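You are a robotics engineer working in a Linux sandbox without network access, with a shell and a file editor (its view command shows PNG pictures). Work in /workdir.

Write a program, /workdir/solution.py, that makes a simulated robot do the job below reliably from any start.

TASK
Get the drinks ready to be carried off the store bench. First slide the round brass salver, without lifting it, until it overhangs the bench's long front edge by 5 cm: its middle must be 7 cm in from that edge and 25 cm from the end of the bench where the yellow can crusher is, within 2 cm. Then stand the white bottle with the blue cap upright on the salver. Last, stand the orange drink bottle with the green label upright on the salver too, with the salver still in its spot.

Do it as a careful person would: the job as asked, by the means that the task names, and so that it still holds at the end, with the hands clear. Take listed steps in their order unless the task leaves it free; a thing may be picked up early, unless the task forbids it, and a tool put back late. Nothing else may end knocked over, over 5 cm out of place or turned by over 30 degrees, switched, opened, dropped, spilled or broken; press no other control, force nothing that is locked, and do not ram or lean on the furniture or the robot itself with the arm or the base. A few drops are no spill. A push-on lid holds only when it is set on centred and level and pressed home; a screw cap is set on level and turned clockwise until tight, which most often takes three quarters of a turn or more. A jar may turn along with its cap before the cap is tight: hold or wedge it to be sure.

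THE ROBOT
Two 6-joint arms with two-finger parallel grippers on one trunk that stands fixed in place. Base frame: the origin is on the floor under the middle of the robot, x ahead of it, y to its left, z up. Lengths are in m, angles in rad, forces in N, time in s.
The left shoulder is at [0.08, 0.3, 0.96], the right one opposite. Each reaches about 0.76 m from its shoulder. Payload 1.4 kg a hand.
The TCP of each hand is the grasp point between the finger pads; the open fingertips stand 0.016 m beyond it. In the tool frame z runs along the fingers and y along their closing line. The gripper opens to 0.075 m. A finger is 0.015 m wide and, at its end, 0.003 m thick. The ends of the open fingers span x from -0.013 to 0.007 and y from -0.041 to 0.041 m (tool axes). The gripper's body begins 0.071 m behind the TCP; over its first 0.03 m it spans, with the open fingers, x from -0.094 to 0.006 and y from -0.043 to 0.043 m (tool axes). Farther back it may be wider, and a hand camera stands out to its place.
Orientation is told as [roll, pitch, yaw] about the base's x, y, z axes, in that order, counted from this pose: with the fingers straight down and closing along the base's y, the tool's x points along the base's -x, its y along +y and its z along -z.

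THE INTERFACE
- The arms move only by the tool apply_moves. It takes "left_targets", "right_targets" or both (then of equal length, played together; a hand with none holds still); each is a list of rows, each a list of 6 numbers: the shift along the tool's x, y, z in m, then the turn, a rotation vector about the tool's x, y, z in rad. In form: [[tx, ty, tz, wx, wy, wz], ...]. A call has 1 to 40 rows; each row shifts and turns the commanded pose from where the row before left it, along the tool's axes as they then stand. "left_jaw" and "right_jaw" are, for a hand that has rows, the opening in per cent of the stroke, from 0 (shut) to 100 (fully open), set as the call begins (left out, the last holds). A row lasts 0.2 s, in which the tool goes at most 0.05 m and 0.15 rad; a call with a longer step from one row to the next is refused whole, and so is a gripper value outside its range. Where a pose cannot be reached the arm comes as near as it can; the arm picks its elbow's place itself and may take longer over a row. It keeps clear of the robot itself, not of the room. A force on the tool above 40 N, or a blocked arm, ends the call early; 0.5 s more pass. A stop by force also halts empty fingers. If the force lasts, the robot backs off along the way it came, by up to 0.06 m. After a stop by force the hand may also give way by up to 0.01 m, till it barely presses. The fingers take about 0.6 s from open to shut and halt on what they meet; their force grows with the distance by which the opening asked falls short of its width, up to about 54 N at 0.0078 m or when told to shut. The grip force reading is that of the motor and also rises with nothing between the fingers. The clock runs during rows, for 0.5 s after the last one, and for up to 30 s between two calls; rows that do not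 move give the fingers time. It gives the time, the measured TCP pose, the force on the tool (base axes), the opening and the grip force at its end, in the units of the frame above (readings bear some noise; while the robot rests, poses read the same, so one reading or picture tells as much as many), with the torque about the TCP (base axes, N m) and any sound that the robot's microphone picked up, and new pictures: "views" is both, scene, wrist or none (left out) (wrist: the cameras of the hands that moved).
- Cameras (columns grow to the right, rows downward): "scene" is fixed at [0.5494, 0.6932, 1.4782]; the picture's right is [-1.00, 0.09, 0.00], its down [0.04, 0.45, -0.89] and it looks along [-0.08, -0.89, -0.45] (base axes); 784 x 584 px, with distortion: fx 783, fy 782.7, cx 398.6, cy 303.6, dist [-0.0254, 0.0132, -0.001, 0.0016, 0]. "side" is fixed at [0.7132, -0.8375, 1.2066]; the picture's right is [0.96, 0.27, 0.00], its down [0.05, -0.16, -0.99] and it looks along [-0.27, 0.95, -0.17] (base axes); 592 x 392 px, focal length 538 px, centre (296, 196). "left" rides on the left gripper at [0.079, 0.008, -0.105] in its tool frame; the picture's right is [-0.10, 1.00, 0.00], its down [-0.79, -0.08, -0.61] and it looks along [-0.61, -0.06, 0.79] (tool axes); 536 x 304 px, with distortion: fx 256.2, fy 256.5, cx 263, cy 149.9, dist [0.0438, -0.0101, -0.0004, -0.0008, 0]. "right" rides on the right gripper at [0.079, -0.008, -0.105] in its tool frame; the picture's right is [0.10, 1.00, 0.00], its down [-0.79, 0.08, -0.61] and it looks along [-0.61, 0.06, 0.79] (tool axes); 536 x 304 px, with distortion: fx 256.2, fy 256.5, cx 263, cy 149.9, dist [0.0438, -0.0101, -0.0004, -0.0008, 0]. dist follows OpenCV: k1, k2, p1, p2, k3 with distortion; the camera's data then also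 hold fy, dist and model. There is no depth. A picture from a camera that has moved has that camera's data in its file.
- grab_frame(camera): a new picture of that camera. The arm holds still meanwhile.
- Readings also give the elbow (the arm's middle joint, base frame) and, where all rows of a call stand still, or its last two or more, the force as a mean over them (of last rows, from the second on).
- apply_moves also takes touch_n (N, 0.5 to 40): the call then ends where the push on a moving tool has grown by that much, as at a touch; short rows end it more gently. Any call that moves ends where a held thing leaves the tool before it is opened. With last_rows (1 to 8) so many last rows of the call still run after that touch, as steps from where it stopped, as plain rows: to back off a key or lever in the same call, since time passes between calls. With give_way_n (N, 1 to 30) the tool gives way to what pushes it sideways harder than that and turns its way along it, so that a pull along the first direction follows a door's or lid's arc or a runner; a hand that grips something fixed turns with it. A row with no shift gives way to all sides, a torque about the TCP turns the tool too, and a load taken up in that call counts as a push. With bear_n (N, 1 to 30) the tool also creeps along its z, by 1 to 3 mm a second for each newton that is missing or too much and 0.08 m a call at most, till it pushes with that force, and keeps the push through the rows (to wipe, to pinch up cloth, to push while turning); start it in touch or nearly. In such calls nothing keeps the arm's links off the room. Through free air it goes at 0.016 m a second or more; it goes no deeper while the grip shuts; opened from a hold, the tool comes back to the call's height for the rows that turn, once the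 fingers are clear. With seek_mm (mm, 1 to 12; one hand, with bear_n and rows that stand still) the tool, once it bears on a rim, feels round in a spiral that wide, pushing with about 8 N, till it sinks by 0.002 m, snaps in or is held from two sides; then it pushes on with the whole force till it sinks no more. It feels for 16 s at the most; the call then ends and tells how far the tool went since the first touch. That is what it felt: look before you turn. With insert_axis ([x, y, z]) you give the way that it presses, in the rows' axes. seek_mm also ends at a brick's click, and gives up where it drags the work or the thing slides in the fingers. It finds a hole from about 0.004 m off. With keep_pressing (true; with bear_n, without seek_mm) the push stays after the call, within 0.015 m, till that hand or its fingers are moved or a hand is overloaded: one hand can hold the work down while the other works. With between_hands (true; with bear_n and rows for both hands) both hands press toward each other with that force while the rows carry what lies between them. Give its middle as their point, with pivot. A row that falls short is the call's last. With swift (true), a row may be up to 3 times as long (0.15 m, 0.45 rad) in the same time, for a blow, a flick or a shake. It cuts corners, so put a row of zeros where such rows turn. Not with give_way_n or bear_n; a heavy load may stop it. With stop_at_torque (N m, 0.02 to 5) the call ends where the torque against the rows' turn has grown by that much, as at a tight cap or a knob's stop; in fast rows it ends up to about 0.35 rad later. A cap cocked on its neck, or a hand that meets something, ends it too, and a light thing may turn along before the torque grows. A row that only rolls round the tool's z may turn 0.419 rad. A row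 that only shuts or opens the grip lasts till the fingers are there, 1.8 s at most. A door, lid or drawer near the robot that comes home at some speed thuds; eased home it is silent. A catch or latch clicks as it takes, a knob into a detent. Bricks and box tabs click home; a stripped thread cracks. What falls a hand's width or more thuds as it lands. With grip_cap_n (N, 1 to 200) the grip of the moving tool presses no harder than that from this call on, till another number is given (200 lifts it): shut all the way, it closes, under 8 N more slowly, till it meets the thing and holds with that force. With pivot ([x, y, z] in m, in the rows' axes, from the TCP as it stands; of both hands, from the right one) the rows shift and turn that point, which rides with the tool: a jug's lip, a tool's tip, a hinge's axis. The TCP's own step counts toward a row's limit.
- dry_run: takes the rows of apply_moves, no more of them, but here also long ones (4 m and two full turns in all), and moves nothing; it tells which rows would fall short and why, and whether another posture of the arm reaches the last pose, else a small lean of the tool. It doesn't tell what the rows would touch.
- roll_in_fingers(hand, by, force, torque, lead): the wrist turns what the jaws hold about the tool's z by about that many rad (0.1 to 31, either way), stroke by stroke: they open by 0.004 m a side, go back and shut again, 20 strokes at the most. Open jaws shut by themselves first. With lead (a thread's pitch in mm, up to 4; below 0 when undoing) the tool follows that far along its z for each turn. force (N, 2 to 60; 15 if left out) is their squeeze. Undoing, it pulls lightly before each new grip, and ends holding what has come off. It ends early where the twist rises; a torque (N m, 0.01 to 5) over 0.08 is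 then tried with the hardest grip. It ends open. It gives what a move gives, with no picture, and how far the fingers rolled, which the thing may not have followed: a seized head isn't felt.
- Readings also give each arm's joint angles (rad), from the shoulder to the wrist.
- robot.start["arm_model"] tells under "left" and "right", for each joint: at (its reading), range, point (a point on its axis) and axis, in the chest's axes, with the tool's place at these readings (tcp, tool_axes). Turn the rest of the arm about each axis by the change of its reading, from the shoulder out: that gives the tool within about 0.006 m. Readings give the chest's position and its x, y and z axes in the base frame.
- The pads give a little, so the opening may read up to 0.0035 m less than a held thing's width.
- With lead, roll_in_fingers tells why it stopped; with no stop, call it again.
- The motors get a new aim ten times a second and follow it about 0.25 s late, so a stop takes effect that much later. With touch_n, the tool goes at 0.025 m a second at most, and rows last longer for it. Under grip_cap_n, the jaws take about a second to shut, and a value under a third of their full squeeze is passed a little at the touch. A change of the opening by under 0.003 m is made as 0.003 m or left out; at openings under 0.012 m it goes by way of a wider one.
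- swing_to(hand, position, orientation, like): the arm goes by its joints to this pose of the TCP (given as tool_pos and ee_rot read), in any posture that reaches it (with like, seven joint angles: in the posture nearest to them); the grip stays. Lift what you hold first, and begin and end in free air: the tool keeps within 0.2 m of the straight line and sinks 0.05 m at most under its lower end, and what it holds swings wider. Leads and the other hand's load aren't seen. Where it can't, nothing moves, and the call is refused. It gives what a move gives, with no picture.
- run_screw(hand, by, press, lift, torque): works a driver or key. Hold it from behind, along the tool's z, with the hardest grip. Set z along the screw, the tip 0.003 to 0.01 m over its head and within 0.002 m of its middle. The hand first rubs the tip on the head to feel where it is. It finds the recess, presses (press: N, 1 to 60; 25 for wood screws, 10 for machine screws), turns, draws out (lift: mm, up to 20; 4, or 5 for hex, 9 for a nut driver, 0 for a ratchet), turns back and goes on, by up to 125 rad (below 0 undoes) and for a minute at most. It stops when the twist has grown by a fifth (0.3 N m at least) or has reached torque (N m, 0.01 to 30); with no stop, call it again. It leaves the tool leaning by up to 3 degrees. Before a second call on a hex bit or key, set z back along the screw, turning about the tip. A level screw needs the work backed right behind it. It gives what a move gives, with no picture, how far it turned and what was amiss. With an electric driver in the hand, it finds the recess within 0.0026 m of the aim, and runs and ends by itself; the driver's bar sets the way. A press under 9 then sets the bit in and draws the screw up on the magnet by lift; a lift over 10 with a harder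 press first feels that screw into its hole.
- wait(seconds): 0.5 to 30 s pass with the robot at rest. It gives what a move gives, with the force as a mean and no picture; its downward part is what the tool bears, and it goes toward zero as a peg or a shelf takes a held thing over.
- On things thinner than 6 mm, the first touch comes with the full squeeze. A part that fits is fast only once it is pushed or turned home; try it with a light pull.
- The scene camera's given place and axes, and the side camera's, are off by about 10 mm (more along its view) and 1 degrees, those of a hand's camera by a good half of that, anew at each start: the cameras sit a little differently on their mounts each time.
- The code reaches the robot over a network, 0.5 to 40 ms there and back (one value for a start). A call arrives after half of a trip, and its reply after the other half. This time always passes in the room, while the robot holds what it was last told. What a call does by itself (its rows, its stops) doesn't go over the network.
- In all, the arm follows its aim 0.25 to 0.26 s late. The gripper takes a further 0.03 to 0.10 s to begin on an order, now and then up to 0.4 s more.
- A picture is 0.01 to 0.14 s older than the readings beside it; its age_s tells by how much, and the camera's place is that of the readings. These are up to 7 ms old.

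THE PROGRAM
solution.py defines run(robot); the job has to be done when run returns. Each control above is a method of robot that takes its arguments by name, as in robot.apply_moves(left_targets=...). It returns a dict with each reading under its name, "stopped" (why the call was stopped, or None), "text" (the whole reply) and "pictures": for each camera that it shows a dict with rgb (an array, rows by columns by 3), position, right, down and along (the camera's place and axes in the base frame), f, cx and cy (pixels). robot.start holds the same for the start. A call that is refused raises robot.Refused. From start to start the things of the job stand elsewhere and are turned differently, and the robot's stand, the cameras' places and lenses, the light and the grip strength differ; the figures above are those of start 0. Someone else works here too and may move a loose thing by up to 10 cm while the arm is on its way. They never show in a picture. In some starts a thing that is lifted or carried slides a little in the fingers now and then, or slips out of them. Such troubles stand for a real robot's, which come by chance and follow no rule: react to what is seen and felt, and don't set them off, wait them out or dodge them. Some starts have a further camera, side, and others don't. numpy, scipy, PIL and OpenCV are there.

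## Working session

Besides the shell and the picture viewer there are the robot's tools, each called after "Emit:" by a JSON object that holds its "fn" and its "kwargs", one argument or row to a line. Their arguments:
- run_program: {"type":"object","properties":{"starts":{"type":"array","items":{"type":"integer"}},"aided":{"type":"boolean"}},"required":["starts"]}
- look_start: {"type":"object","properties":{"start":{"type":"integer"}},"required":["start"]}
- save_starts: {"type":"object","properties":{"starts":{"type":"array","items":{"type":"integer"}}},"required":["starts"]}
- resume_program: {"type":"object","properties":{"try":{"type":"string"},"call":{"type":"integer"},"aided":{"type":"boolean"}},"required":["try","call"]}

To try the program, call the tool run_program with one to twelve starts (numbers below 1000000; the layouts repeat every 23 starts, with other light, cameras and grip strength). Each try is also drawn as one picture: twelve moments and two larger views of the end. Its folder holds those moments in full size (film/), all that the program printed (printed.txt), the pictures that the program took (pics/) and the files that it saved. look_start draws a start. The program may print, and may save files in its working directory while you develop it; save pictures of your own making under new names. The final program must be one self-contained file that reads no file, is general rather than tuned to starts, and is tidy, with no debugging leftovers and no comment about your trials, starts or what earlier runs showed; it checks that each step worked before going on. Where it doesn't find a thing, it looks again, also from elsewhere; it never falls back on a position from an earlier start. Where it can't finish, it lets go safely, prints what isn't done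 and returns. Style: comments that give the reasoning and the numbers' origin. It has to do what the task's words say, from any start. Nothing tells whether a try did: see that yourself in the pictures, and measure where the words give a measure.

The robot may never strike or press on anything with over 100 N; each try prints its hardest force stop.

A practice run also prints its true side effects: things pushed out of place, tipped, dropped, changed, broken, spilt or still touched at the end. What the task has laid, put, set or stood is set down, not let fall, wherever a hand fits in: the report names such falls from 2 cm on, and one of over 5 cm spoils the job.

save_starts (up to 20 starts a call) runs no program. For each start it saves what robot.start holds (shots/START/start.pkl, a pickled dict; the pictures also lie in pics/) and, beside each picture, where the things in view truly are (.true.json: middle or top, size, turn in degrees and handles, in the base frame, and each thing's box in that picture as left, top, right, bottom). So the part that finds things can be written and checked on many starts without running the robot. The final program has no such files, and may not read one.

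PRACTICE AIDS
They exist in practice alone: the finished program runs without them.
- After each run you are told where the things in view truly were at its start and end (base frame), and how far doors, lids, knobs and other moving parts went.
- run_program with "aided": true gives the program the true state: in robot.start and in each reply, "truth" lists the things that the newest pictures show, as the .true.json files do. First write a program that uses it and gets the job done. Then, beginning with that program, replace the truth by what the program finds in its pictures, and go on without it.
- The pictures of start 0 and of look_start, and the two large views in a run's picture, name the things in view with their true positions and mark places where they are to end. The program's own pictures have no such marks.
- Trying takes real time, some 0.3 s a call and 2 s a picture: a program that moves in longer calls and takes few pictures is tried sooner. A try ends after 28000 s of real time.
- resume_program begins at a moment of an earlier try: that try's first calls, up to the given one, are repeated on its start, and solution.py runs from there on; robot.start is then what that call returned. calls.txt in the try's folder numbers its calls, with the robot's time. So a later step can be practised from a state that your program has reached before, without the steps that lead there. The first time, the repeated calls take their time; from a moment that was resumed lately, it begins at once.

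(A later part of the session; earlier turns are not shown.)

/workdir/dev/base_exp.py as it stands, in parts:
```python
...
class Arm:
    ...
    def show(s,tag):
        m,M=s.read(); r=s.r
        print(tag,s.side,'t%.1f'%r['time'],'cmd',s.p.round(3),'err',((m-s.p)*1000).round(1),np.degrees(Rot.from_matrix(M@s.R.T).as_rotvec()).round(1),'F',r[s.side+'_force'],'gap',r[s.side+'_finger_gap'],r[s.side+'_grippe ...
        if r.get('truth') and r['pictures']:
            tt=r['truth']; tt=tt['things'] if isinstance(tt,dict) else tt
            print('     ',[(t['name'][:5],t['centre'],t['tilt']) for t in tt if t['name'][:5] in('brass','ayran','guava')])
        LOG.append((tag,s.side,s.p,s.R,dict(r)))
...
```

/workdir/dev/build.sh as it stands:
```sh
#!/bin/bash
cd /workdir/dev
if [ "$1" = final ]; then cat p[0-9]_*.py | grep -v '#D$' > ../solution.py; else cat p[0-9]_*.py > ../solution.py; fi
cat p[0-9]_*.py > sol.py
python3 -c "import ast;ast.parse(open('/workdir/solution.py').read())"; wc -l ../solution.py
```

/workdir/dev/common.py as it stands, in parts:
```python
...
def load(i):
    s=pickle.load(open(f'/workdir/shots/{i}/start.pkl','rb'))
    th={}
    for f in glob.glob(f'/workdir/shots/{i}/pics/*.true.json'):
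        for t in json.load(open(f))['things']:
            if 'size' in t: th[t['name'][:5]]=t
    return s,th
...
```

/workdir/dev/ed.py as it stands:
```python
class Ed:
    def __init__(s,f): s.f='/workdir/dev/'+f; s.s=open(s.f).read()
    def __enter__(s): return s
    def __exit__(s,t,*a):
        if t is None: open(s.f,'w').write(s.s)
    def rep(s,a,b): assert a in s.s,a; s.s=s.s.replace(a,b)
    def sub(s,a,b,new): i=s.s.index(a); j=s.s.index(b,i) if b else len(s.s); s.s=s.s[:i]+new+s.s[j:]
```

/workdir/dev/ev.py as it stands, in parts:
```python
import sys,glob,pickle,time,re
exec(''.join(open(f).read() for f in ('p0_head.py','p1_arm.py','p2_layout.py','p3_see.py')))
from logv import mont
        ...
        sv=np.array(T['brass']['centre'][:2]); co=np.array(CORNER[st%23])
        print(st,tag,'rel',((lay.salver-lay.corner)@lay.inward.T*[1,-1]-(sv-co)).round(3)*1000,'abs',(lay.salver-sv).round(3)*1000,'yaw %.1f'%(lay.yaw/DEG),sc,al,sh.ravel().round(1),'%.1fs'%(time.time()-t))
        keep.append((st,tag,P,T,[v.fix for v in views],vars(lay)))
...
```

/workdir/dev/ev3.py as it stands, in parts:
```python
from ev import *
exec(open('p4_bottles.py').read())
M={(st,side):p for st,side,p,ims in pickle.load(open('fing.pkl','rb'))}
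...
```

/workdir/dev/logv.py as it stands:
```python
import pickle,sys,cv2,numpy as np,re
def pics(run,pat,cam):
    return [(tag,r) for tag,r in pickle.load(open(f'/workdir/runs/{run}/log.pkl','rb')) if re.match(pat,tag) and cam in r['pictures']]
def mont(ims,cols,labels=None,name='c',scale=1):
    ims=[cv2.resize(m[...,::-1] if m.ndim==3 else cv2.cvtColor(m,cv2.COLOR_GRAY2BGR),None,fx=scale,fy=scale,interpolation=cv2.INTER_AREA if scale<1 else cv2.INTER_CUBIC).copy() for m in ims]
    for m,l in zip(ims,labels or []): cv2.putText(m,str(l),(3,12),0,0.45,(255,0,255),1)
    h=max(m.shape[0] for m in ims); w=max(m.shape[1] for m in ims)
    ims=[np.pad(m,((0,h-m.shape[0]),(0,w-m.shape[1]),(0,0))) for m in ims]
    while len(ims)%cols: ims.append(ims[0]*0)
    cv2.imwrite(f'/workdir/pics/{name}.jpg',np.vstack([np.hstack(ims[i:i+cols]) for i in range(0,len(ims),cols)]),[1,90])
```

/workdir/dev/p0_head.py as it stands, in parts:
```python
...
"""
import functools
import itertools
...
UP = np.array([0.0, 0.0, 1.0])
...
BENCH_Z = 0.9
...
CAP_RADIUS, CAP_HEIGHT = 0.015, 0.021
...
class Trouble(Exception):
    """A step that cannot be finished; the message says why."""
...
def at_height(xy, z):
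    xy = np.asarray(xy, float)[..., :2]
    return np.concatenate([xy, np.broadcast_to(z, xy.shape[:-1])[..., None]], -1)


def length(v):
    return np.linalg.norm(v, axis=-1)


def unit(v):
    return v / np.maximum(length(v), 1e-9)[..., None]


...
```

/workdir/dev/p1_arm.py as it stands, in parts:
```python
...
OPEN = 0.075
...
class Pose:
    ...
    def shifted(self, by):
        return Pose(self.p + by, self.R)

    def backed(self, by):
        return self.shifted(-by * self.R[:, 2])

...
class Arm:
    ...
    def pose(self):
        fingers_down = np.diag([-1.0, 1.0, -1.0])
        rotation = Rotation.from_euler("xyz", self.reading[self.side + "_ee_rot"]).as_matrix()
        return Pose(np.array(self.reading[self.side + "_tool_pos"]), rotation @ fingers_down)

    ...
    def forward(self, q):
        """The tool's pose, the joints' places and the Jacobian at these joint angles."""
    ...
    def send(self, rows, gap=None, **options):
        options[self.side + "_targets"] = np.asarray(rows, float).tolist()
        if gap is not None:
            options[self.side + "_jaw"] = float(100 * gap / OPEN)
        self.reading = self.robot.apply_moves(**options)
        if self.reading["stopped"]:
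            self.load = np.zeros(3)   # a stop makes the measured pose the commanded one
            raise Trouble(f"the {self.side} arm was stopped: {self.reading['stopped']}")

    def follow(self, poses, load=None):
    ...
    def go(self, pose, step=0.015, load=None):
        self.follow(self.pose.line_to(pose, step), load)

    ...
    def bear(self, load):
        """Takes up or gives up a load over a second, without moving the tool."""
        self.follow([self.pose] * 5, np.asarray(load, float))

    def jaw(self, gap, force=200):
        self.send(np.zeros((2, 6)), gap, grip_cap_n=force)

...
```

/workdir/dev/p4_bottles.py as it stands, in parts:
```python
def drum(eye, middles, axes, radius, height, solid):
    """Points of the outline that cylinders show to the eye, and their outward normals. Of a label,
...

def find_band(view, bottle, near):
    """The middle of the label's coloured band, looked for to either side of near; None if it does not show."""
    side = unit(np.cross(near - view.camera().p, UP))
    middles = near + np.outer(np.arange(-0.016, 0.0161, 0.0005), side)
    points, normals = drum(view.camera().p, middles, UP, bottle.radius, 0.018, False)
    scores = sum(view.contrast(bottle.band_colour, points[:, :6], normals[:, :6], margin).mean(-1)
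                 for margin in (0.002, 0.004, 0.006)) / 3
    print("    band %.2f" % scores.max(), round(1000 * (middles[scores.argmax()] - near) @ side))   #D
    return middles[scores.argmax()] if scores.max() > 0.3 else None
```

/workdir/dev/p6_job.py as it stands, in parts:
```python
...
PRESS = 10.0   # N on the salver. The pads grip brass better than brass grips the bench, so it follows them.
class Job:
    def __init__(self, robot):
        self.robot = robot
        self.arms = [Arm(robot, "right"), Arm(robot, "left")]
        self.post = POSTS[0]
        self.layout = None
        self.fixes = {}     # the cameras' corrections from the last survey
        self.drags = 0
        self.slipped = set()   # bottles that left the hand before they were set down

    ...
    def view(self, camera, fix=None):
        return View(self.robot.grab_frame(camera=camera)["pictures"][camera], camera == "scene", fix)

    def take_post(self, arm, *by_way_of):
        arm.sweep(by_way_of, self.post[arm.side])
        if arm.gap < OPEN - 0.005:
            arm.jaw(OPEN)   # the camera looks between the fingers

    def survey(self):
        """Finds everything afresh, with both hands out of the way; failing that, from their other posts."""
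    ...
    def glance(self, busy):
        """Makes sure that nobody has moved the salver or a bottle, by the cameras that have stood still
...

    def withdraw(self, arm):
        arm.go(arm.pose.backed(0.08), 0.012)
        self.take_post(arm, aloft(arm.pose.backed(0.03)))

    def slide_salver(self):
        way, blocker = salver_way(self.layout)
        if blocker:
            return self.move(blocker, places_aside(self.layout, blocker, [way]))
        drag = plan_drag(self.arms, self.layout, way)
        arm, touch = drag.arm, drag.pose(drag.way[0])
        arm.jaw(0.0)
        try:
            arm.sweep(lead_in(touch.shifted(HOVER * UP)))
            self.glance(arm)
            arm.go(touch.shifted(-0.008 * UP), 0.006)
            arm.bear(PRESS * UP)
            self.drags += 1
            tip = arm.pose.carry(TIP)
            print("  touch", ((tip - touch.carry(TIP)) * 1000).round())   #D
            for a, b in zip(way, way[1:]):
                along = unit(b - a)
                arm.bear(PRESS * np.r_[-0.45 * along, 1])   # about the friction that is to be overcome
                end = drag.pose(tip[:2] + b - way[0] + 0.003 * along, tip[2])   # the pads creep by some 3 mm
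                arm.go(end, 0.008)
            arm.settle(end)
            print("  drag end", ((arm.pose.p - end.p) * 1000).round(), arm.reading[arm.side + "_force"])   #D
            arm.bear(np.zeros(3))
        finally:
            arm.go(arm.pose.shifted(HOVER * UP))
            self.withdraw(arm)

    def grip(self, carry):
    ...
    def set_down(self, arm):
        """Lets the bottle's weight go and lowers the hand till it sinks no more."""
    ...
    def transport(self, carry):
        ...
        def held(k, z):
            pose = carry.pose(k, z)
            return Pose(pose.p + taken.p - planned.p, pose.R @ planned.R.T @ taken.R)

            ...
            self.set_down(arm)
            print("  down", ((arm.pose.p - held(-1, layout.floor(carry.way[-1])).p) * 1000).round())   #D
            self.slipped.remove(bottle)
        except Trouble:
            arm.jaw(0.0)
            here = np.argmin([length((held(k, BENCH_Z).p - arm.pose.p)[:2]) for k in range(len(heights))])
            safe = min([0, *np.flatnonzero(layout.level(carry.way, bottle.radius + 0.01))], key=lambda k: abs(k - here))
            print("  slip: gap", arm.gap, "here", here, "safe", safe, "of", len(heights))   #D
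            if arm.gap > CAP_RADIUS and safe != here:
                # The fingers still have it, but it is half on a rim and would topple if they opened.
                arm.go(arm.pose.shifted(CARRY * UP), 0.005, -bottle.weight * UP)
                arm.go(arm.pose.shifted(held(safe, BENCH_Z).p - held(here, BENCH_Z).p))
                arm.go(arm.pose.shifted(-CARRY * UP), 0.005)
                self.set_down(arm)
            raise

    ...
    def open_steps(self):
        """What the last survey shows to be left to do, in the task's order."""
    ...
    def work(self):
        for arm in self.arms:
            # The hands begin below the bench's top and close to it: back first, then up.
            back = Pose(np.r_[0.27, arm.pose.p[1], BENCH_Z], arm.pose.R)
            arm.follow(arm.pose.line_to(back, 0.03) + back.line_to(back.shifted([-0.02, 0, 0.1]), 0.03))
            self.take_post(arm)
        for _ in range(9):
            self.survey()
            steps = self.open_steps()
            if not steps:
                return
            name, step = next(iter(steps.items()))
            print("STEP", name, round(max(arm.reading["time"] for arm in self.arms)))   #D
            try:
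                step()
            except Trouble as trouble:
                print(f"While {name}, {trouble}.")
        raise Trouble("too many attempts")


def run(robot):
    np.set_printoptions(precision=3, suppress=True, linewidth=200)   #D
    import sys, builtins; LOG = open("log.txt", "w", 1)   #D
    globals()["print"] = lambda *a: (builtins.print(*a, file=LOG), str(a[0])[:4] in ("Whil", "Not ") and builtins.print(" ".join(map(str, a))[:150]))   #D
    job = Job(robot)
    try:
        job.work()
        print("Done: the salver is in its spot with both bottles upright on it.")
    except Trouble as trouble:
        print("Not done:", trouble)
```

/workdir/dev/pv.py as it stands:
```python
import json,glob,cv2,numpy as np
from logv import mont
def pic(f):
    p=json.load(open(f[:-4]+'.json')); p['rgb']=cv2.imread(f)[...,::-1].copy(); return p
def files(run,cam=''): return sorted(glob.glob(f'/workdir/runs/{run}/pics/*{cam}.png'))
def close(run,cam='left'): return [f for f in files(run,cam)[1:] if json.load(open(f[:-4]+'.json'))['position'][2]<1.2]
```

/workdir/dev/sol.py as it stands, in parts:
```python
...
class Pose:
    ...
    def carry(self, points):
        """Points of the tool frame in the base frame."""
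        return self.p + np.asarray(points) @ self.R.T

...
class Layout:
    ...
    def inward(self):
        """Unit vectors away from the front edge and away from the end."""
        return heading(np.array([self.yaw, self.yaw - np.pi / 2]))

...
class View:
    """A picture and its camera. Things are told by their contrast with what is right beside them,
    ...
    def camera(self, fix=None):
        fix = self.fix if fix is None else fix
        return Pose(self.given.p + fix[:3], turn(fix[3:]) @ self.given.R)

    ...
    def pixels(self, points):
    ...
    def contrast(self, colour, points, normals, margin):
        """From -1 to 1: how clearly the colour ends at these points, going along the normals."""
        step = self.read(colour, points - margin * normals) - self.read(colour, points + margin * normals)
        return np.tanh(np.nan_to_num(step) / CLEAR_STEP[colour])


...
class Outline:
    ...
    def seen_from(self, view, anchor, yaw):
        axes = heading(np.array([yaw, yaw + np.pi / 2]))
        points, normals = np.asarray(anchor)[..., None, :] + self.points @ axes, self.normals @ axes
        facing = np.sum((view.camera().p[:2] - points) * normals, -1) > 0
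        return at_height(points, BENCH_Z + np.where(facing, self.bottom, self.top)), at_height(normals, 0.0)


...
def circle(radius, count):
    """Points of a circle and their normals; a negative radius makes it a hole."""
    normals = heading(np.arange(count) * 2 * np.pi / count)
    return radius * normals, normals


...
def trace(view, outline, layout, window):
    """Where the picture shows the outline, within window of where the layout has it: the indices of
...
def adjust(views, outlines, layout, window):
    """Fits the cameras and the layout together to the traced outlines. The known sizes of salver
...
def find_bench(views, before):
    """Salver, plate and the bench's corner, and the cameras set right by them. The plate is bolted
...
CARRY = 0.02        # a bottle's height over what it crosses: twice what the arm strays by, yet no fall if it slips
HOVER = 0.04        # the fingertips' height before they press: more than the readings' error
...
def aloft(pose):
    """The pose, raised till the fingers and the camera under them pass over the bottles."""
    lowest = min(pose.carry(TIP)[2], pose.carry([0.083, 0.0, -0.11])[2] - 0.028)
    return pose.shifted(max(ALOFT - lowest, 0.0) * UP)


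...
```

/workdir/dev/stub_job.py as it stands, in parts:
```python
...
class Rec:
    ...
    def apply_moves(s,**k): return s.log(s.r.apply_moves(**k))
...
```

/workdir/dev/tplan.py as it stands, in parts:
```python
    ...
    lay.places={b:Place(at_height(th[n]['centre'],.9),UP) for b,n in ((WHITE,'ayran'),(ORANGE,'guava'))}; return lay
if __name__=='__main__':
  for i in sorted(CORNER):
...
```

```bash
cd /workdir/dev && cat > ts.py <<'EOF'
import sys,re,os,numpy as np
from pv import *
import sol
np.set_printoptions(precision=3, suppress=True, linewidth=200)
def surveys(run):
    fs=files(run); out=[]
    n=lambda f:int(os.path.basename(f)[:3]) if os.path.basename(f)[3]=='_' else int(os.path.basename(f)[:4])
    fs=sorted([f for f in fs if n(f)>0],key=n)
    for a,b,c in zip(fs,fs[1:],fs[2:]):
        if 'scene' in a and 'left' in b and 'right' in c and n(c)-n(a)==2: out.append((a,b,c))
    return out
def views(t): return [sol.View(pic(f),'scene' in f) for f in t]
if __name__=='__main__':
    L=None
    for t in surveys(sys.argv[1])[:int(sys.argv[2])]:
        V=views(t); L=sol.find_bench(V,L)
        def rep(): print('   off',((L.salver-L.spot)*1000).round(),'plate',(L.plate-L.corner)@L.inward.T,'yaw %.1f'%(L.yaw/sol.DEG),*[np.r_[v.fix[:3]*1000,v.fix[3:]/sol.DEG*10].round().astype(int) for v in V])
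        rep()
        for k in range(2):
            sol.adjust(V,(sol.SALVER,sol.PLATE,sol.FRONT,sol.END),L,0.008); rep()
EOF
python3 ts.py 011_start0 9
```

```text
  shares [0.7 0.8 0.6 0.8 0.9 0.8 0.8 0.8 0.8 0.  1.  0.6] yaw 0.5
   off [  50. -205.] plate [0.356 0.3  ] yaw 0.5 [ 3 -8  0  4  6 -2] [ -3   2   9  -4 -14  20] [ 0  7  0 28 -8  9]
   off [  50. -204.] plate [0.356 0.3  ] yaw 0.5 [ 3 -9 -1  4  6 -2] [ -3   1   9  -4 -14  20] [ 0  8  0 27 -7  8]
   off [  50. -204.] plate [0.356 0.3  ] yaw 0.5 [ 3 -8  0  4  6 -2] [ -3   1  10  -4 -14  20] [ 0  7  0 27 -8  9]
  shares [0.5 0.8 0.7 0.7 0.9 0.8 0.6 0.5 0.7 0.  1.  0.7] yaw 0.4
   off [ 7. -0.] plate [0.357 0.3  ] yaw 0.4 [ 4 -5  7  6  5 -3] [ -4   0  10  -4 -15  20] [  0   5  -2  30 -10  12]
   off [ 7. -0.] plate [0.357 0.3  ] yaw 0.4 [ 4 -5  8  6  5 -2] [ -4   0  11  -3 -15  20] [  0   5  -3  30 -11  12]
   off [7. 0.] plate [0.357 0.3  ] yaw 0.4 [ 5 -5  8  6  5 -3] [ -5   0  11  -2 -16  20] [  0   5  -3  30 -11  12]
  shares [0.6 0.8 0.7 0.7 0.9 0.8 0.6 0.5 0.7 0.  1.  0.7] yaw 0.4
   off [7. 0.] plate [0.358 0.3  ] yaw 0.4 [ 5 -5  8  6  5 -3] [ -5  -1  11  -1 -16  19] [  0   6  -2  29 -11  11]
   off [7. 1.] plate [0.357 0.3  ] yaw 0.4 [ 4 -6  8  6  4 -3] [ -4  -1  10  -2 -15  19] [  0   7  -2  29 -10  11]
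   off [7. 1.] plate [0.357 0.3  ] yaw 0.4 [ 4 -5  8  6  5 -2] [ -4  -1  10  -2 -15  19] [  0   6  -3  30 -11  12]
  shares [0.5 0.9 0.6 0.7 0.9 0.8 0.5 0.6 0.8 0.  1.  0.6] yaw 0.4
   off [14. -6.] plate [0.359 0.308] yaw 0.4 [ 11 -11   4   2  18   1] [-13  12   1 -10 -22  16] [ 3 -1 11 31 -1 11]
   off [13. -6.] plate [0.359 0.308] yaw 0.4 [ 10 -11   3   2  19   1] [-13  12   1 -10 -22  16] [ 3 -1 11 31 -1 11]
   off [14. -6.] plate [0.359 0.308] yaw 0.5 [ 10 -12   3   2  18   1] [-13  12   1 -10 -22  16] [ 3 -1 11 31 -1 11]
  shares [0.6 0.7 0.6 0.7 0.9 0.8 0.4 0.4 0.6 0.  1.  0.7] yaw -0.1
   off [-2.  6.] plate [0.357 0.303] yaw -0.1 [  1 -10  13   7  13   3] [ -3   7   8  -3 -18  12] [ 2  4  5 32 -3  4]
   off [-2.  6.] plate [0.356 0.303] yaw -0.1 [  0 -10  11   6  13   4] [ -1   6   8  -3 -17  12] [ 2  4  3 33 -4  4]
   off [-3.  7.] plate [0.356 0.302] yaw -0.2 [ -2 -10  12   7  13   4] [  0   6   8  -3 -15  11] [ 2  4  1 34 -4  3]
  shares [0.6 0.7 0.6 0.7 0.9 0.8 0.4 0.5 0.6 0.  1.  0.6] yaw -0.2
   off [-2.  4.] plate [0.357 0.304] yaw -0.2 [ -1 -11  13   7  13   4] [ -2  10   6  -6 -19  11] [ 2  1  2 35 -4  4]
   off [-3.  4.] plate [0.356 0.304] yaw -0.3 [ -2 -11  15   8  12   5] [  0  10   6  -6 -18  10] [ 2  1  1 36 -5  3]
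   off [-3.  5.] plate [0.356 0.303] yaw -0.4 [ -4 -11  16   9  11   6] [  2   9   7  -6 -17   9] [ 2  1 -1 36 -6  2]
  shares [0.6 0.7 0.6 0.8 0.9 0.8 0.4 0.5 0.6 0.  1.  0.7] yaw -0.2
   off [-2.  2.] plate [0.357 0.306] yaw -0.2 [  1 -12  14   8  13   3] [ -5  13   4  -8 -21  12] [ 4 -1  5 36 -1  4]
   off [-2.  2.] plate [0.357 0.306] yaw -0.2 [  1 -12  14   8  12   4] [ -4  13   4  -8 -21  12] [ 4 -1  5 36 -2  4]
   off [-1.  2.] plate [0.357 0.306] yaw -0.2 [  1 -12  14   8  13   4] [ -5  14   3  -9 -22  12] [ 4 -1  4 37 -3  4]
  shares [0.6 0.7 0.6 0.8 0.9 0.8 0.4 0.4 0.7 0.  1.  0.7] yaw -0.4
   off [-3.  6.] plate [0.356 0.302] yaw -0.4 [ -4 -11  15   8  11   5] [  1   6   9  -3 -17   9] [ 3  5  2 33 -3  1]
   off [-3.  7.] plate [0.356 0.302] yaw -0.4 [ -3 -10  13   7  11   4] [  0   5   8  -2 -18  10] [ 3  6  1 33 -3  2]
   off [-4.  7.] plate [0.356 0.301] yaw -0.4 [ -3 -10  13   7  11   4] [  1   5   8  -2 -18   9] [ 3  6  1 33 -3  2]
  shares [0.5 0.8 0.7 0.7 0.9 0.8 0.5 0.5 0.7 0.  1.  0.7] yaw 0.5
   off [ 0. -3.] plate [0.358 0.301] yaw 0.5 [ 6 -1  6  3  6 -3] [ -5   1  11  -4 -15  18] [-1  0 -3 32 -9 11]
   off [-0. -3.] plate [0.358 0.302] yaw 0.5 [ 6 -1  6  3  6 -3] [ -4   1  11  -4 -15  17] [-1  0 -3 32 -9 11]
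   off [-0. -3.] plate [0.358 0.302] yaw 0.5 [ 6 -1  6  3  6 -3] [ -4   1  10  -5 -15  18] [-1  0 -2 32 -9 11]
```

```bash
cd /workdir/dev && cat > ts2.py <<'EOF'
from ts import *
import cv2
def draw(f,v,L,crop=None):
    im=cv2.imread(f); S=2; im=cv2.resize(im,None,fx=S,fy=S,interpolation=cv2.INTER_CUBIC)
    for o in (sol.SALVER,sol.PLATE,sol.FRONT,sol.END):
        p,n=o.seen_from(v,getattr(L,o.anchor),L.yaw)
        for u in v.pixels(p): cv2.circle(im,tuple(((u+.5)*S-.5).round().astype(int).tolist()),1,(0,0,255),-1)
        found,rays,h,s=sol.trace(v,o,L,0.008)
        if len(found):
            for u in v.pixels(v.camera().carry(rays)): cv2.circle(im,tuple(((u+.5)*S-.5).round().astype(int).tolist()),1,(255,255,0),-1)
    c=(v.pixels(sol.at_height(L.salver,0.9))*S).astype(int)
    x0=int(np.clip(c[0]-270,0,im.shape[1]-540)); y0=int(np.clip(c[1]-170,0,im.shape[0]-340))
    return im[y0:y0+340,x0:x0+540]
if __name__=='__main__':
    T=surveys(sys.argv[1]); L0=sol.find_bench(views(T[0]),None); rows=[]
    for k in map(int,sys.argv[2:]):
        V=views(T[k]); L=sol.find_bench(V,L0); rows.append(np.hstack([draw(f,v,L) for f,v in zip(T[k],V)]))
    cv2.imwrite('/workdir/pics/c.jpg',np.vstack(rows))
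EOF
python3 ts2.py 011_start0 2 3
```

```text
  shares [0.7 0.8 0.6 0.8 0.9 0.8 0.8 0.8 0.8 0.  1.  0.6] yaw 0.5
  shares [0.6 0.8 0.7 0.7 0.9 0.8 0.6 0.5 0.7 0.  1.  0.7] yaw 0.4
  shares [0.5 0.8 0.6 0.7 0.9 0.8 0.5 0.5 0.8 0.  1.  0.6] yaw 0.5
```

View /workdir/pics/c.jpg

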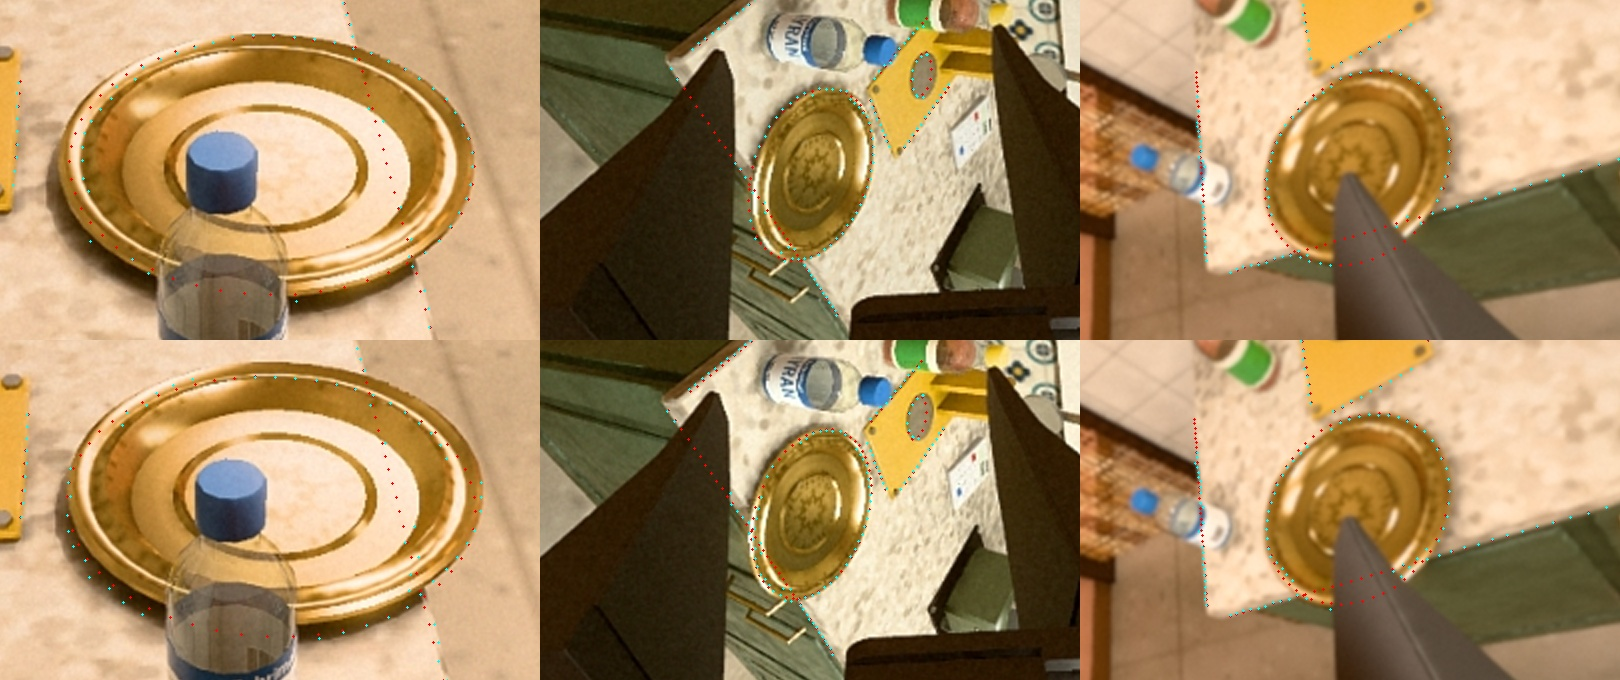

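```bash
cd /workdir/dev && ls ../runs/012_start8 ../runs/012_start8/pics | head -30; ls ../runs/012_start8/film | head -30; cat ../runs/012_start8/printed.txt | tail -5; nproc
```

```text
../runs/012_start8:
calls.txt
film
film.png
log.txt
pics
printed.txt
solution.py

../runs/012_start8/pics:
000_left.json
000_left.png
000_right.json
000_right.png
000_scene.json
000_scene.png
007_scene.json
007_scene.png
008_left.json
008_left.png
009_right.json
009_right.png
013_scene.json
013_scene.png
014_left.json
014_left.png
030_scene.json
030_scene.png
031_left.json
031_left.png
00_0s.png
01_24s.png
02_36s.png
03_60s.png
04_79s.png
05_90s.png
06_111s.png
07_127s.png
08_152s.png
09_186s.png
10_195s.png
11_227s.png
2
```

```bash
cd /workdir/dev && ls ../shots | tr '\n' ' '; ls ../shots/8/pics; python3 -c "
import json;print(json.load(open('/workdir/shots/8/pics/000_scene.true.json')))" | cut -c1-900; python3 -c "
from ts import *
import glob
for d in sorted(glob.glob('/workdir/runs/0*')):
    r=os.path.basename(d); print(r,len(surveys(r)),end='; ')
"
```

```text
0 1 10 11 12 13 14 15 16 17 18 19 2 20 21 22 23 24 25 26 27 28 29 3 30 31 32 33 34 35 36 37 38 39 4 5 6 7 8 9 000_left.json
000_left.png
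000_left.true.json
000_right.json
000_right.png
000_right.true.json
000_scene.json
000_scene.png
000_scene.true.json
{'time_s': 0.0, 'things': [{'name': 'brass salver', 'centre': [0.464, -0.154, 0.909], 'size': [0.237, 0.237, 0.018], 'yaw': -94.0, 'tilt': 0, 'foot_top_z': [0.9, 0.918], 'box': [268, 457, 546, 610]}, {'name': 'ayran bottle', 'centre': [0.593, 0.193, 0.985], 'size': [0.058, 0.055, 0.17], 'yaw': -16.0, 'tilt': 0, 'foot_top_z': [0.9, 1.07], 'box': [568, 267, 621, 412]}, {'name': 'guava drink bottle', 'centre': [0.618, 0.275, 0.995], 'size': [0.06, 0.057, 0.19], 'yaw': 1.0, 'tilt': 0, 'foot_top_z': [0.9, 1.09], 'box': [595, 239, 646, 391]}]}
003_start1 0; 004_start16 0; 005_start0 0; 005_start16 0; 005_start2 0; 006_start0 0; 006_start16 0; 007_start17 0; 008_start0 0; 008_start11 0; 008_start14 0; 008_start15 0; 008_start18 0; 008_start2 0; 008_start21 0; 008_start29 0; 008_start35 0; 008_start4 0; 008_start8 0; 008_start9 0; 009_start0 8; 009_start17 6; 009_start21 5; 009_start4 5; 010_start11 0; 010_start16 0; 010_start21 0; 010_start4 0; 011_start0 20; 011_start11 20; 011_start12 20; 011_start16 20; 011_start2 20; 011_start35 20; 011_start4 20; 011_start8 20; 012_start11 5; 012_start2 4; 012_start4 7; 012_start8 7; 
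```

```bash
cd /workdir/dev && cat > /tmp/e.py <<'EOF'
import sys; sys.path.insert(0,'/workdir/dev')
from ed import Ed
with Ed('p4_bottles.py') as e:
    e.sub('def find_band', None, '''def find_band(view, bottle, near):
    """The middle of the label's coloured band, looked for to either side of near; None if it does not show."""
    side = unit(np.cross(near - view.camera().p, UP))
    middles = near + np.outer(np.arange(-0.016, 0.0161, 0.0005), side)
    rises = np.outer([-0.007, 0.0, 0.007], UP)   # the height is known only about that well
    points, normals = drum(view.camera().p, middles[:, None] + rises, UP, bottle.radius, 0.018, False)
    scores = np.mean([view.contrast(bottle.band_colour, points, normals, margin)[..., :6]   # the two flanks
                      for margin in (0.002, 0.004, 0.006)], (0, 3)).max(1)
    print("    band %.2f" % scores.max(), round(1000 * (middles[scores.argmax()] - near) @ side))   #D
    return middles[scores.argmax()] if scores.max() > 0.25 else None


''')
with Ed('p1_arm.py') as e:
    e.rep('''        self.reading = self.robot.apply_moves(**options)
''','''        try:
            self.reading = self.robot.apply_moves(**options)
        except self.robot.Refused as refusal:
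            raise Trouble(f"the {self.side} arm refused a move: {refusal}") from refusal
''')
    e.rep('''was stopped: {self.reading['stopped']}")''','''was {self.reading['stopped'].split(';')[0]}")''')
with Ed('p6_job.py') as e:
    e.rep('''            arm.bear(PRESS * UP)
''','''            arm.bear(PRESS * UP)
            self.glance(arm)
''')
    e.rep('0.003 * along, tip[2])   # the pads creep by some 3 mm','0.006 * along, tip[2])   # play and creep take some 6 mm')
    e.rep('''            arm.go(arm.pose.shifted(HOVER * UP))
            self.withdraw(arm)
''','''            arm.go(arm.pose.shifted(HOVER * UP))
''')
    e.rep('''            arm.bear(np.zeros(3))
        finally:
''','''        finally:
            arm.bear(np.zeros(3))
''')
    e.rep('''            arm.jaw(OPEN)
            self.withdraw(arm)
''','''            arm.jaw(OPEN)
''')
    e.sub('    def withdraw','    def slide_salver','''    def clear_hands(self):
        """A hand that has been at work backs out along its fingers, rises and returns to its post."""
        for arm in self.arms:
            if length(arm.pose.p - arm.forward(np.array(self.post[arm.side]))[0].p) > 0.05:
                arm.go(arm.pose.backed(0.08), 0.012)
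                self.take_post(arm, aloft(arm.pose.backed(0.03)))

''')
    e.rep('''            if arm.gap > CAP_RADIUS and safe != here:
                # The fingers still have it, but it is half on a rim and would topple if they opened.
                arm.go(arm.pose.shifted(CARRY * UP), 0.005, -bottle.weight * UP)
                arm.go(arm.pose.shifted(held(safe, BENCH_Z).p - held(here, BENCH_Z).p))
                arm.go(arm.pose.shifted(-CARRY * UP), 0.005)
                self.set_down(arm)
''','''            if arm.gap > CAP_RADIUS:   # the fingers still have it, if only by the neck
                if safe != here:       # it is half on a rim and would topple if they opened
                    arm.go(arm.pose.shifted(CARRY * UP), 0.005, -bottle.weight * UP)
                    arm.go(arm.pose.shifted(held(safe, BENCH_Z).p - held(here, BENCH_Z).p))
                    arm.go(arm.pose.shifted(-CARRY * UP), 0.005)
                self.set_down(arm)
''')
    e.sub('        for _ in range(9):','def run','''        complaints = collections.Counter()
        while sum(complaints.values()) < 12 and self.moves < 25:
            self.clear_hands()
            self.survey()
            steps = self.open_steps()
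            if not steps:
                return
            name, step = next(iter(steps.items()))
            print("STEP", name, round(max(arm.reading["time"] for arm in self.arms)))   #D
            try:
                self.moves += 1
                step()
            except Trouble as trouble:
                complaints[name] += 4 if isinstance(trouble, NoWay) else 1
                print(f"While {name}, {trouble}.")
        self.clear_hands()
        raise Trouble("too many attempts")


''')
    e.rep('self.drags = 0\n','self.drags = self.moves = 0\n')
    e.rep('builtins.print(" ".join(map(str, a))[:150])','builtins.print(" ".join(map(str, a)).replace("While standing the ", "").replace(" bottle on the salver", "").replace("the left arm was stopped in", "")[:110])')
with Ed('p0_head.py') as e:
    e.rep('import functools','import collections\nimport functools')
EOF
python3 /tmp/e.py && ./build.sh
```

```text
1163 ../solution.py
```

Emit:
{"fn": "run_program", "kwargs": {
  "starts": [0,1,3,5,6,7,9,10,12,13,14,15]
}}

```text
start 0: the program ran to its end; ended at 266 s after 168 calls; force stops 0; side effects: none; picture: runs/013_start0/film.png
truly, at the start (base frame, m): brass salver middle [0.514, -0.256, 0.909], turned 177.0 degrees; ayran bottle middle [0.515, 0.15, 0.985], turned -146.0 degrees; guava drink bottle middle [0.741, 0.045, 0.995], turned 37.0 degrees
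truly, at the end (base frame, m): brass salver middle [0.46, -0.043, 0.909], turned -160.0 degrees; ayran bottle middle [0.468, -0.095, 1.003], turned -173.0 degrees; guava drink bottle middle [0.456, 0.009, 1.013], turned 22.0 degrees
truly, parts that move: can crusher lever turns from 0 (shut) to 88 (open) degrees: -0 at the start, -0 to -0 on the way, -0 at the end; store bench door 1 turns from 0 (shut) to 88 (open) degrees: 0 at the start, 0 to 0 on the way, 0 at the end
While sliding the salver to its spot, the salver has been moved.

start 1: the program ran to its end; ended at 195 s after 122 calls; force stops 1, the hardest at 40 N; side effects: none; picture: runs/013_start1/film.png
truly, at the start (base frame, m): brass salver middle [0.51, -0.145, 0.909], turned -92.0 degrees; ayran bottle middle [0.441, 0.244, 0.985], turned -121.0 degrees; guava drink bottle middle [0.677, 0.144, 0.995], turned 73.0 degrees
truly, at the end (base frame, m): brass salver middle [0.465, 0.051, 0.909], turned -91.0 degrees; ayran bottle middle [0.472, 0.012, 1.003], turned -147.0 degrees; guava drink bottle middle [0.458, 0.099, 1.013], turned 26.0 degrees
truly, parts that move: can crusher lever turns from 0 (shut) to 88 (open) degrees: -0 at the start, -0 to -0 on the way, -0 at the end; store bench door 1 turns from 0 (shut) to 88 (open) degrees: 0 at the start, 0 to 0 on the way, 0 at the end
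While sliding the salver to its spot, the right arm was stopped in row 20 (right hand): the force on the tool

start 3: the program ran to its end; ended at 834 s after 490 calls; force stops 7, the hardest at 40 N; side effects: none; picture: runs/013_start3/film.png
truly, at the start (base frame, m): brass salver middle [0.518, -0.157, 0.909], turned 76.0 degrees; ayran bottle middle [0.506, 0.213, 0.985], turned 123.0 degrees; guava drink bottle middle [0.659, 0.185, 0.995], turned -114.0 degrees
truly, at the end (base frame, m): brass salver middle [0.525, -0.104, 0.911], turned 68.0 degrees; ayran bottle middle [0.506, 0.213, 0.985], turned 123.0 degrees; guava drink bottle middle [0.659, 0.185, 0.995], turned -114.0 degrees
truly, parts that move: can crusher lever turns from 0 (shut) to 88 (open) degrees: -0 at the start, -0 to -0 on the way, -0 at the end; store bench door 1 turns from 0 (shut) to 88 (open) degrees: 0 at the start, 0 to 0 on the way, 0 at the end
While sliding the salver to its spot, the right arm was stopped in row 13 (right hand): the force on the tool 
While sliding the salver to its spot, the right arm was stopped in row 14 (right hand): the force on the tool 
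While sliding the salver to its spot, the right arm was stopped in row 14 (right hand): the force on the tool 
While sliding the salver to its spot, the right arm was stopped in row 13 (right hand): the force on the tool 
While sliding the salver to its spot, the right arm was stopped in row 14 (right hand): the force on the tool 
While sliding the salver to its spot, the right arm was stopped in row 14 (right hand): the force on the tool 
While sliding the salver to its spot, the right arm was stopped in row 13 (right hand): the force on the tool 
Not done: too many attempts

start 5: the program ran to its end; ended at 860 s after 488 calls; force stops 8, the hardest at 40 N; side effects: none; picture: runs/013_start5/film.png
truly, at the start (base frame, m): brass salver middle [0.55, -0.083, 0.909], turned 90.0 degrees; ayran bottle middle [0.564, 0.215, 0.985], turned 92.0 degrees; guava drink bottle middle [0.693, 0.233, 0.995], turned 170.0 degrees
truly, at the end (base frame, m): brass salver middle [0.567, -0.105, 0.909], turned 93.0 degrees; ayran bottle middle [0.564, 0.215, 0.985], turned 92.0 degrees; guava drink bottle middle [0.693, 0.233, 0.995], turned 170.0 degrees
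truly, parts that move: can crusher lever turns from 0 (shut) to 88 (open) degrees: -0 at the start, -0 to -0 on the way, -0 at the end; store bench door 1 turns from 0 (shut) to 88 (open) degrees: 0 at the start, 0 to 0 on the way, 0 at the end
While sliding the salver to its spot, the right arm was stopped in row 12 (right hand): the force on the tool 
While sliding the salver to its spot, the right arm was stopped in row 13 (right hand): the force on the tool 
While sliding the salver to its spot, the right arm was stopped in row 13 (right hand): the force on the tool 
While sliding the salver to its spot, the right arm was stopped in row 12 (right hand): the force on the tool 
While sliding the salver to its spot, the right arm was stopped in row 12 (right hand): the force on the tool 
While sliding the salver to its spot, the right arm was stopped in row 12 (right hand): the force on the tool 
While sliding the salver to its spot, the right arm was stopped in row 12 (right hand): the force on the tool 
While sliding the salver to its spot, the right arm was stopped in row 14 (right hand): the force on the tool 
Not done: too many attempts

start 6: the program ran to its end; ended at 131 s after 90 calls; force stops 0; side effects: none; picture: runs/013_start6/film.png
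truly, at the start (base frame, m): brass salver middle [0.491, -0.14, 0.909], turned -96.0 degrees; ayran bottle middle [0.502, 0.213, 0.985], turned -162.0 degrees; guava drink bottle middle [0.654, 0.074, 0.995], turned 113.0 degrees
truly, at the end (base frame, m): brass salver middle [0.471, -0.001, 0.909], turned -88.0 degrees; store bench top [0.67, -0.8, 0.9], turned 90.0 degrees; ayran bottle middle [0.473, -0.037, 1.003], turned 169.0 degrees; guava drink bottle middle [0.462, 0.045, 1.013], turned 73.0 degrees
truly, parts that move: can crusher lever turns from 0 (shut) to 88 (open) degrees: -0 at the start, -0 to -0 on the way, -0 at the end

start 7: the program ran to its end; ended at 132 s after 86 calls; force stops 0; side effects: none; picture: runs/013_start7/film.png
truly, at the start (base frame, m): brass salver middle [0.5, -0.112, 0.909], turned -83.0 degrees; ayran bottle middle [0.537, 0.264, 0.985], turned -154.0 degrees; guava drink bottle middle [0.704, 0.148, 0.995], turned -93.0 degrees
truly, at the end (base frame, m): brass salver middle [0.466, 0.051, 0.909], turned -89.0 degrees; store bench top [0.67, -0.75, 0.9], turned 90.0 degrees; ayran bottle middle [0.475, 0.01, 1.003], turned 175.0 degrees; guava drink bottle middle [0.469, 0.099, 1.013], turned -135.0 degrees
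truly, parts that move: can crusher lever turns from 0 (shut) to 88 (open) degrees: -0 at the start, -0 to -0 on the way, -0 at the end

start 9: the program ran to its end; ended at 132 s after 85 calls; force stops 0; side effects: none; picture: runs/013_start9/film.png
truly, at the start (base frame, m): brass salver middle [0.524, -0.181, 0.909], turned 10.0 degrees; store bench top [0.67, -0.8, 0.9], turned 90.0 degrees; ayran bottle middle [0.585, 0.205, 0.985], turned -102.0 degrees; guava drink bottle middle [0.675, 0.144, 0.995], turned 155.0 degrees
truly, at the end (base frame, m): brass salver middle [0.472, 0.0, 0.909], turned 12.0 degrees; store bench top [0.67, -0.8, 0.9], turned 90.0 degrees; ayran bottle middle [0.471, -0.052, 1.003], turned -133.0 degrees; guava drink bottle middle [0.471, 0.053, 1.013], turned 138.0 degrees
truly, parts that move: can crusher lever turns from 0 (shut) to 88 (open) degrees: -0 at the start, -0 to -0 on the way, -0 at the end

start 10: the program ran to its end; ended at 162 s after 114 calls; force stops 0; side effects: none; picture: runs/013_start10/film.png
truly, at the start (base frame, m): brass salver middle [0.493, -0.032, 0.909], turned 92.0 degrees; ayran bottle middle [0.459, 0.233, 0.985], turned -80.0 degrees; guava drink bottle middle [0.685, 0.263, 0.995], turned 164.0 degrees
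truly, at the end (base frame, m): brass salver middle [0.465, 0.049, 0.909], turned 93.0 degrees; ayran bottle middle [0.474, 0.012, 1.003], turned -106.0 degrees; guava drink bottle middle [0.471, 0.104, 1.013], turned 95.0 degrees
truly, parts that move: can crusher lever turns from 0 (shut) to 88 (open) degrees: -0 at the start, -0 to -0 on the way, -0 at the end
orange,  row 1 (left hand): the held thing left the tool.

start 12: the program ran to its end; ended at 217 s after 139 calls; force stops 0; side effects: none; picture: runs/013_start12/film.png
truly, at the start (base frame, m): brass salver middle [0.516, -0.204, 0.909], turned -168.0 degrees; ayran bottle middle [0.509, 0.2, 0.985], turned -68.0 degrees; guava drink bottle middle [0.743, 0.218, 0.995], turned 98.0 degrees
truly, at the end (base frame, m): brass salver middle [0.465, -0.001, 0.909], turned -152.0 degrees; store bench top [0.67, -0.8, 0.9], turned 90.0 degrees; ayran bottle middle [0.469, -0.042, 1.003], turned -96.0 degrees; guava drink bottle middle [0.462, 0.054, 1.013], turned 43.0 degrees
truly, parts that move: can crusher lever turns from 0 (shut) to 88 (open) degrees: -0 at the start, -0 to -0 on the way, -0 at the end; coin counter crank turns from 0 (shut) to 360 (open) degrees: -0 at the start, -0 to -0 on the way, -0 at the end
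While sliding the salver to its spot, the salver has been moved.

start 13: the program ran to its end; ended at 135 s after 88 calls; force stops 0; side effects: none; picture: runs/013_start13/film.png
truly, at the start (base frame, m): brass salver middle [0.504, -0.077, 0.909], turned 166.0 degrees; ayran bottle middle [0.497, 0.247, 0.985], turned 82.0 degrees; guava drink bottle middle [0.731, 0.199, 0.995], turned -37.0 degrees
truly, at the end (base frame, m): brass salver middle [0.466, 0.052, 0.909], turned 163.0 degrees; store bench top [0.67, -0.75, 0.9], turned 90.0 degrees; ayran bottle middle [0.469, 0.002, 1.003], turned 53.0 degrees; guava drink bottle middle [0.465, 0.1, 1.013], turned -55.0 degrees
truly, parts that move: can crusher lever turns from 0 (shut) to 88 (open) degrees: -0 at the start, -0 to -0 on the way, -0 at the end

start 14: the program ran to its end; ended at 194 s after 128 calls; force stops 0; side effects: none; picture: runs/013_start14/film.png
truly, at the start (base frame, m): brass salver middle [0.461, -0.109, 0.909], turned -164.0 degrees; ayran bottle middle [0.394, 0.246, 0.985], turned -117.0 degrees; guava drink bottle middle [0.61, 0.146, 0.995], turned -32.0 degrees
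truly, at the end (base frame, m): brass salver middle [0.416, 0.047, 0.909], turned -156.0 degrees; store bench top [0.62, -0.75, 0.9], turned 90.0 degrees; ayran bottle middle [0.422, 0.004, 1.003], turned -148.0 degrees; guava drink bottle middle [0.41, 0.094, 1.013], turned -78.0 degrees
truly, parts that move: can crusher lever turns from 0 (shut) to 88 (open) degrees: -0 at the start, -0 to -0 on the way, -0 at the end

start 15: the program ran to its end; ended at 135 s after 85 calls; force stops 0; side effects: none; picture: runs/013_start15/film.png
truly, at the start (base frame, m): brass salver middle [0.505, -0.001, 0.909], turned 105.0 degrees; store bench top [0.67, -0.7, 0.9], turned 90.0 degrees; ayran bottle middle [0.601, 0.317, 0.985], turned 7.0 degrees; guava drink bottle middle [0.775, 0.284, 0.995], turned -12.0 degrees; two-unit coin middle [0.52, -0.67, 0.901], turned 90.0 degrees; store bench door 2 middle [0.433, -0.44, 0.483], turned to 0.0 degrees (shut 0.0, open 88.0)
truly, at the end (base frame, m): brass salver middle [0.464, 0.105, 0.909], turned 105.0 degrees; store bench top [0.67, -0.7, 0.9], turned 90.0 degrees; ayran bottle middle [0.466, 0.059, 1.003], turned -27.0 degrees; guava drink bottle middle [0.46, 0.15, 1.013], turned -28.0 degrees
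truly, parts that move: store bench door 2 turns from 0 (shut) to 88 (open) degrees: 0 at the start, 0 to 0 on the way, 0 at the end; can crusher lever turns from 0 (shut) to 88 (open) degrees: -0 at the start, -0 to -0 on the way, -0 at the end
```

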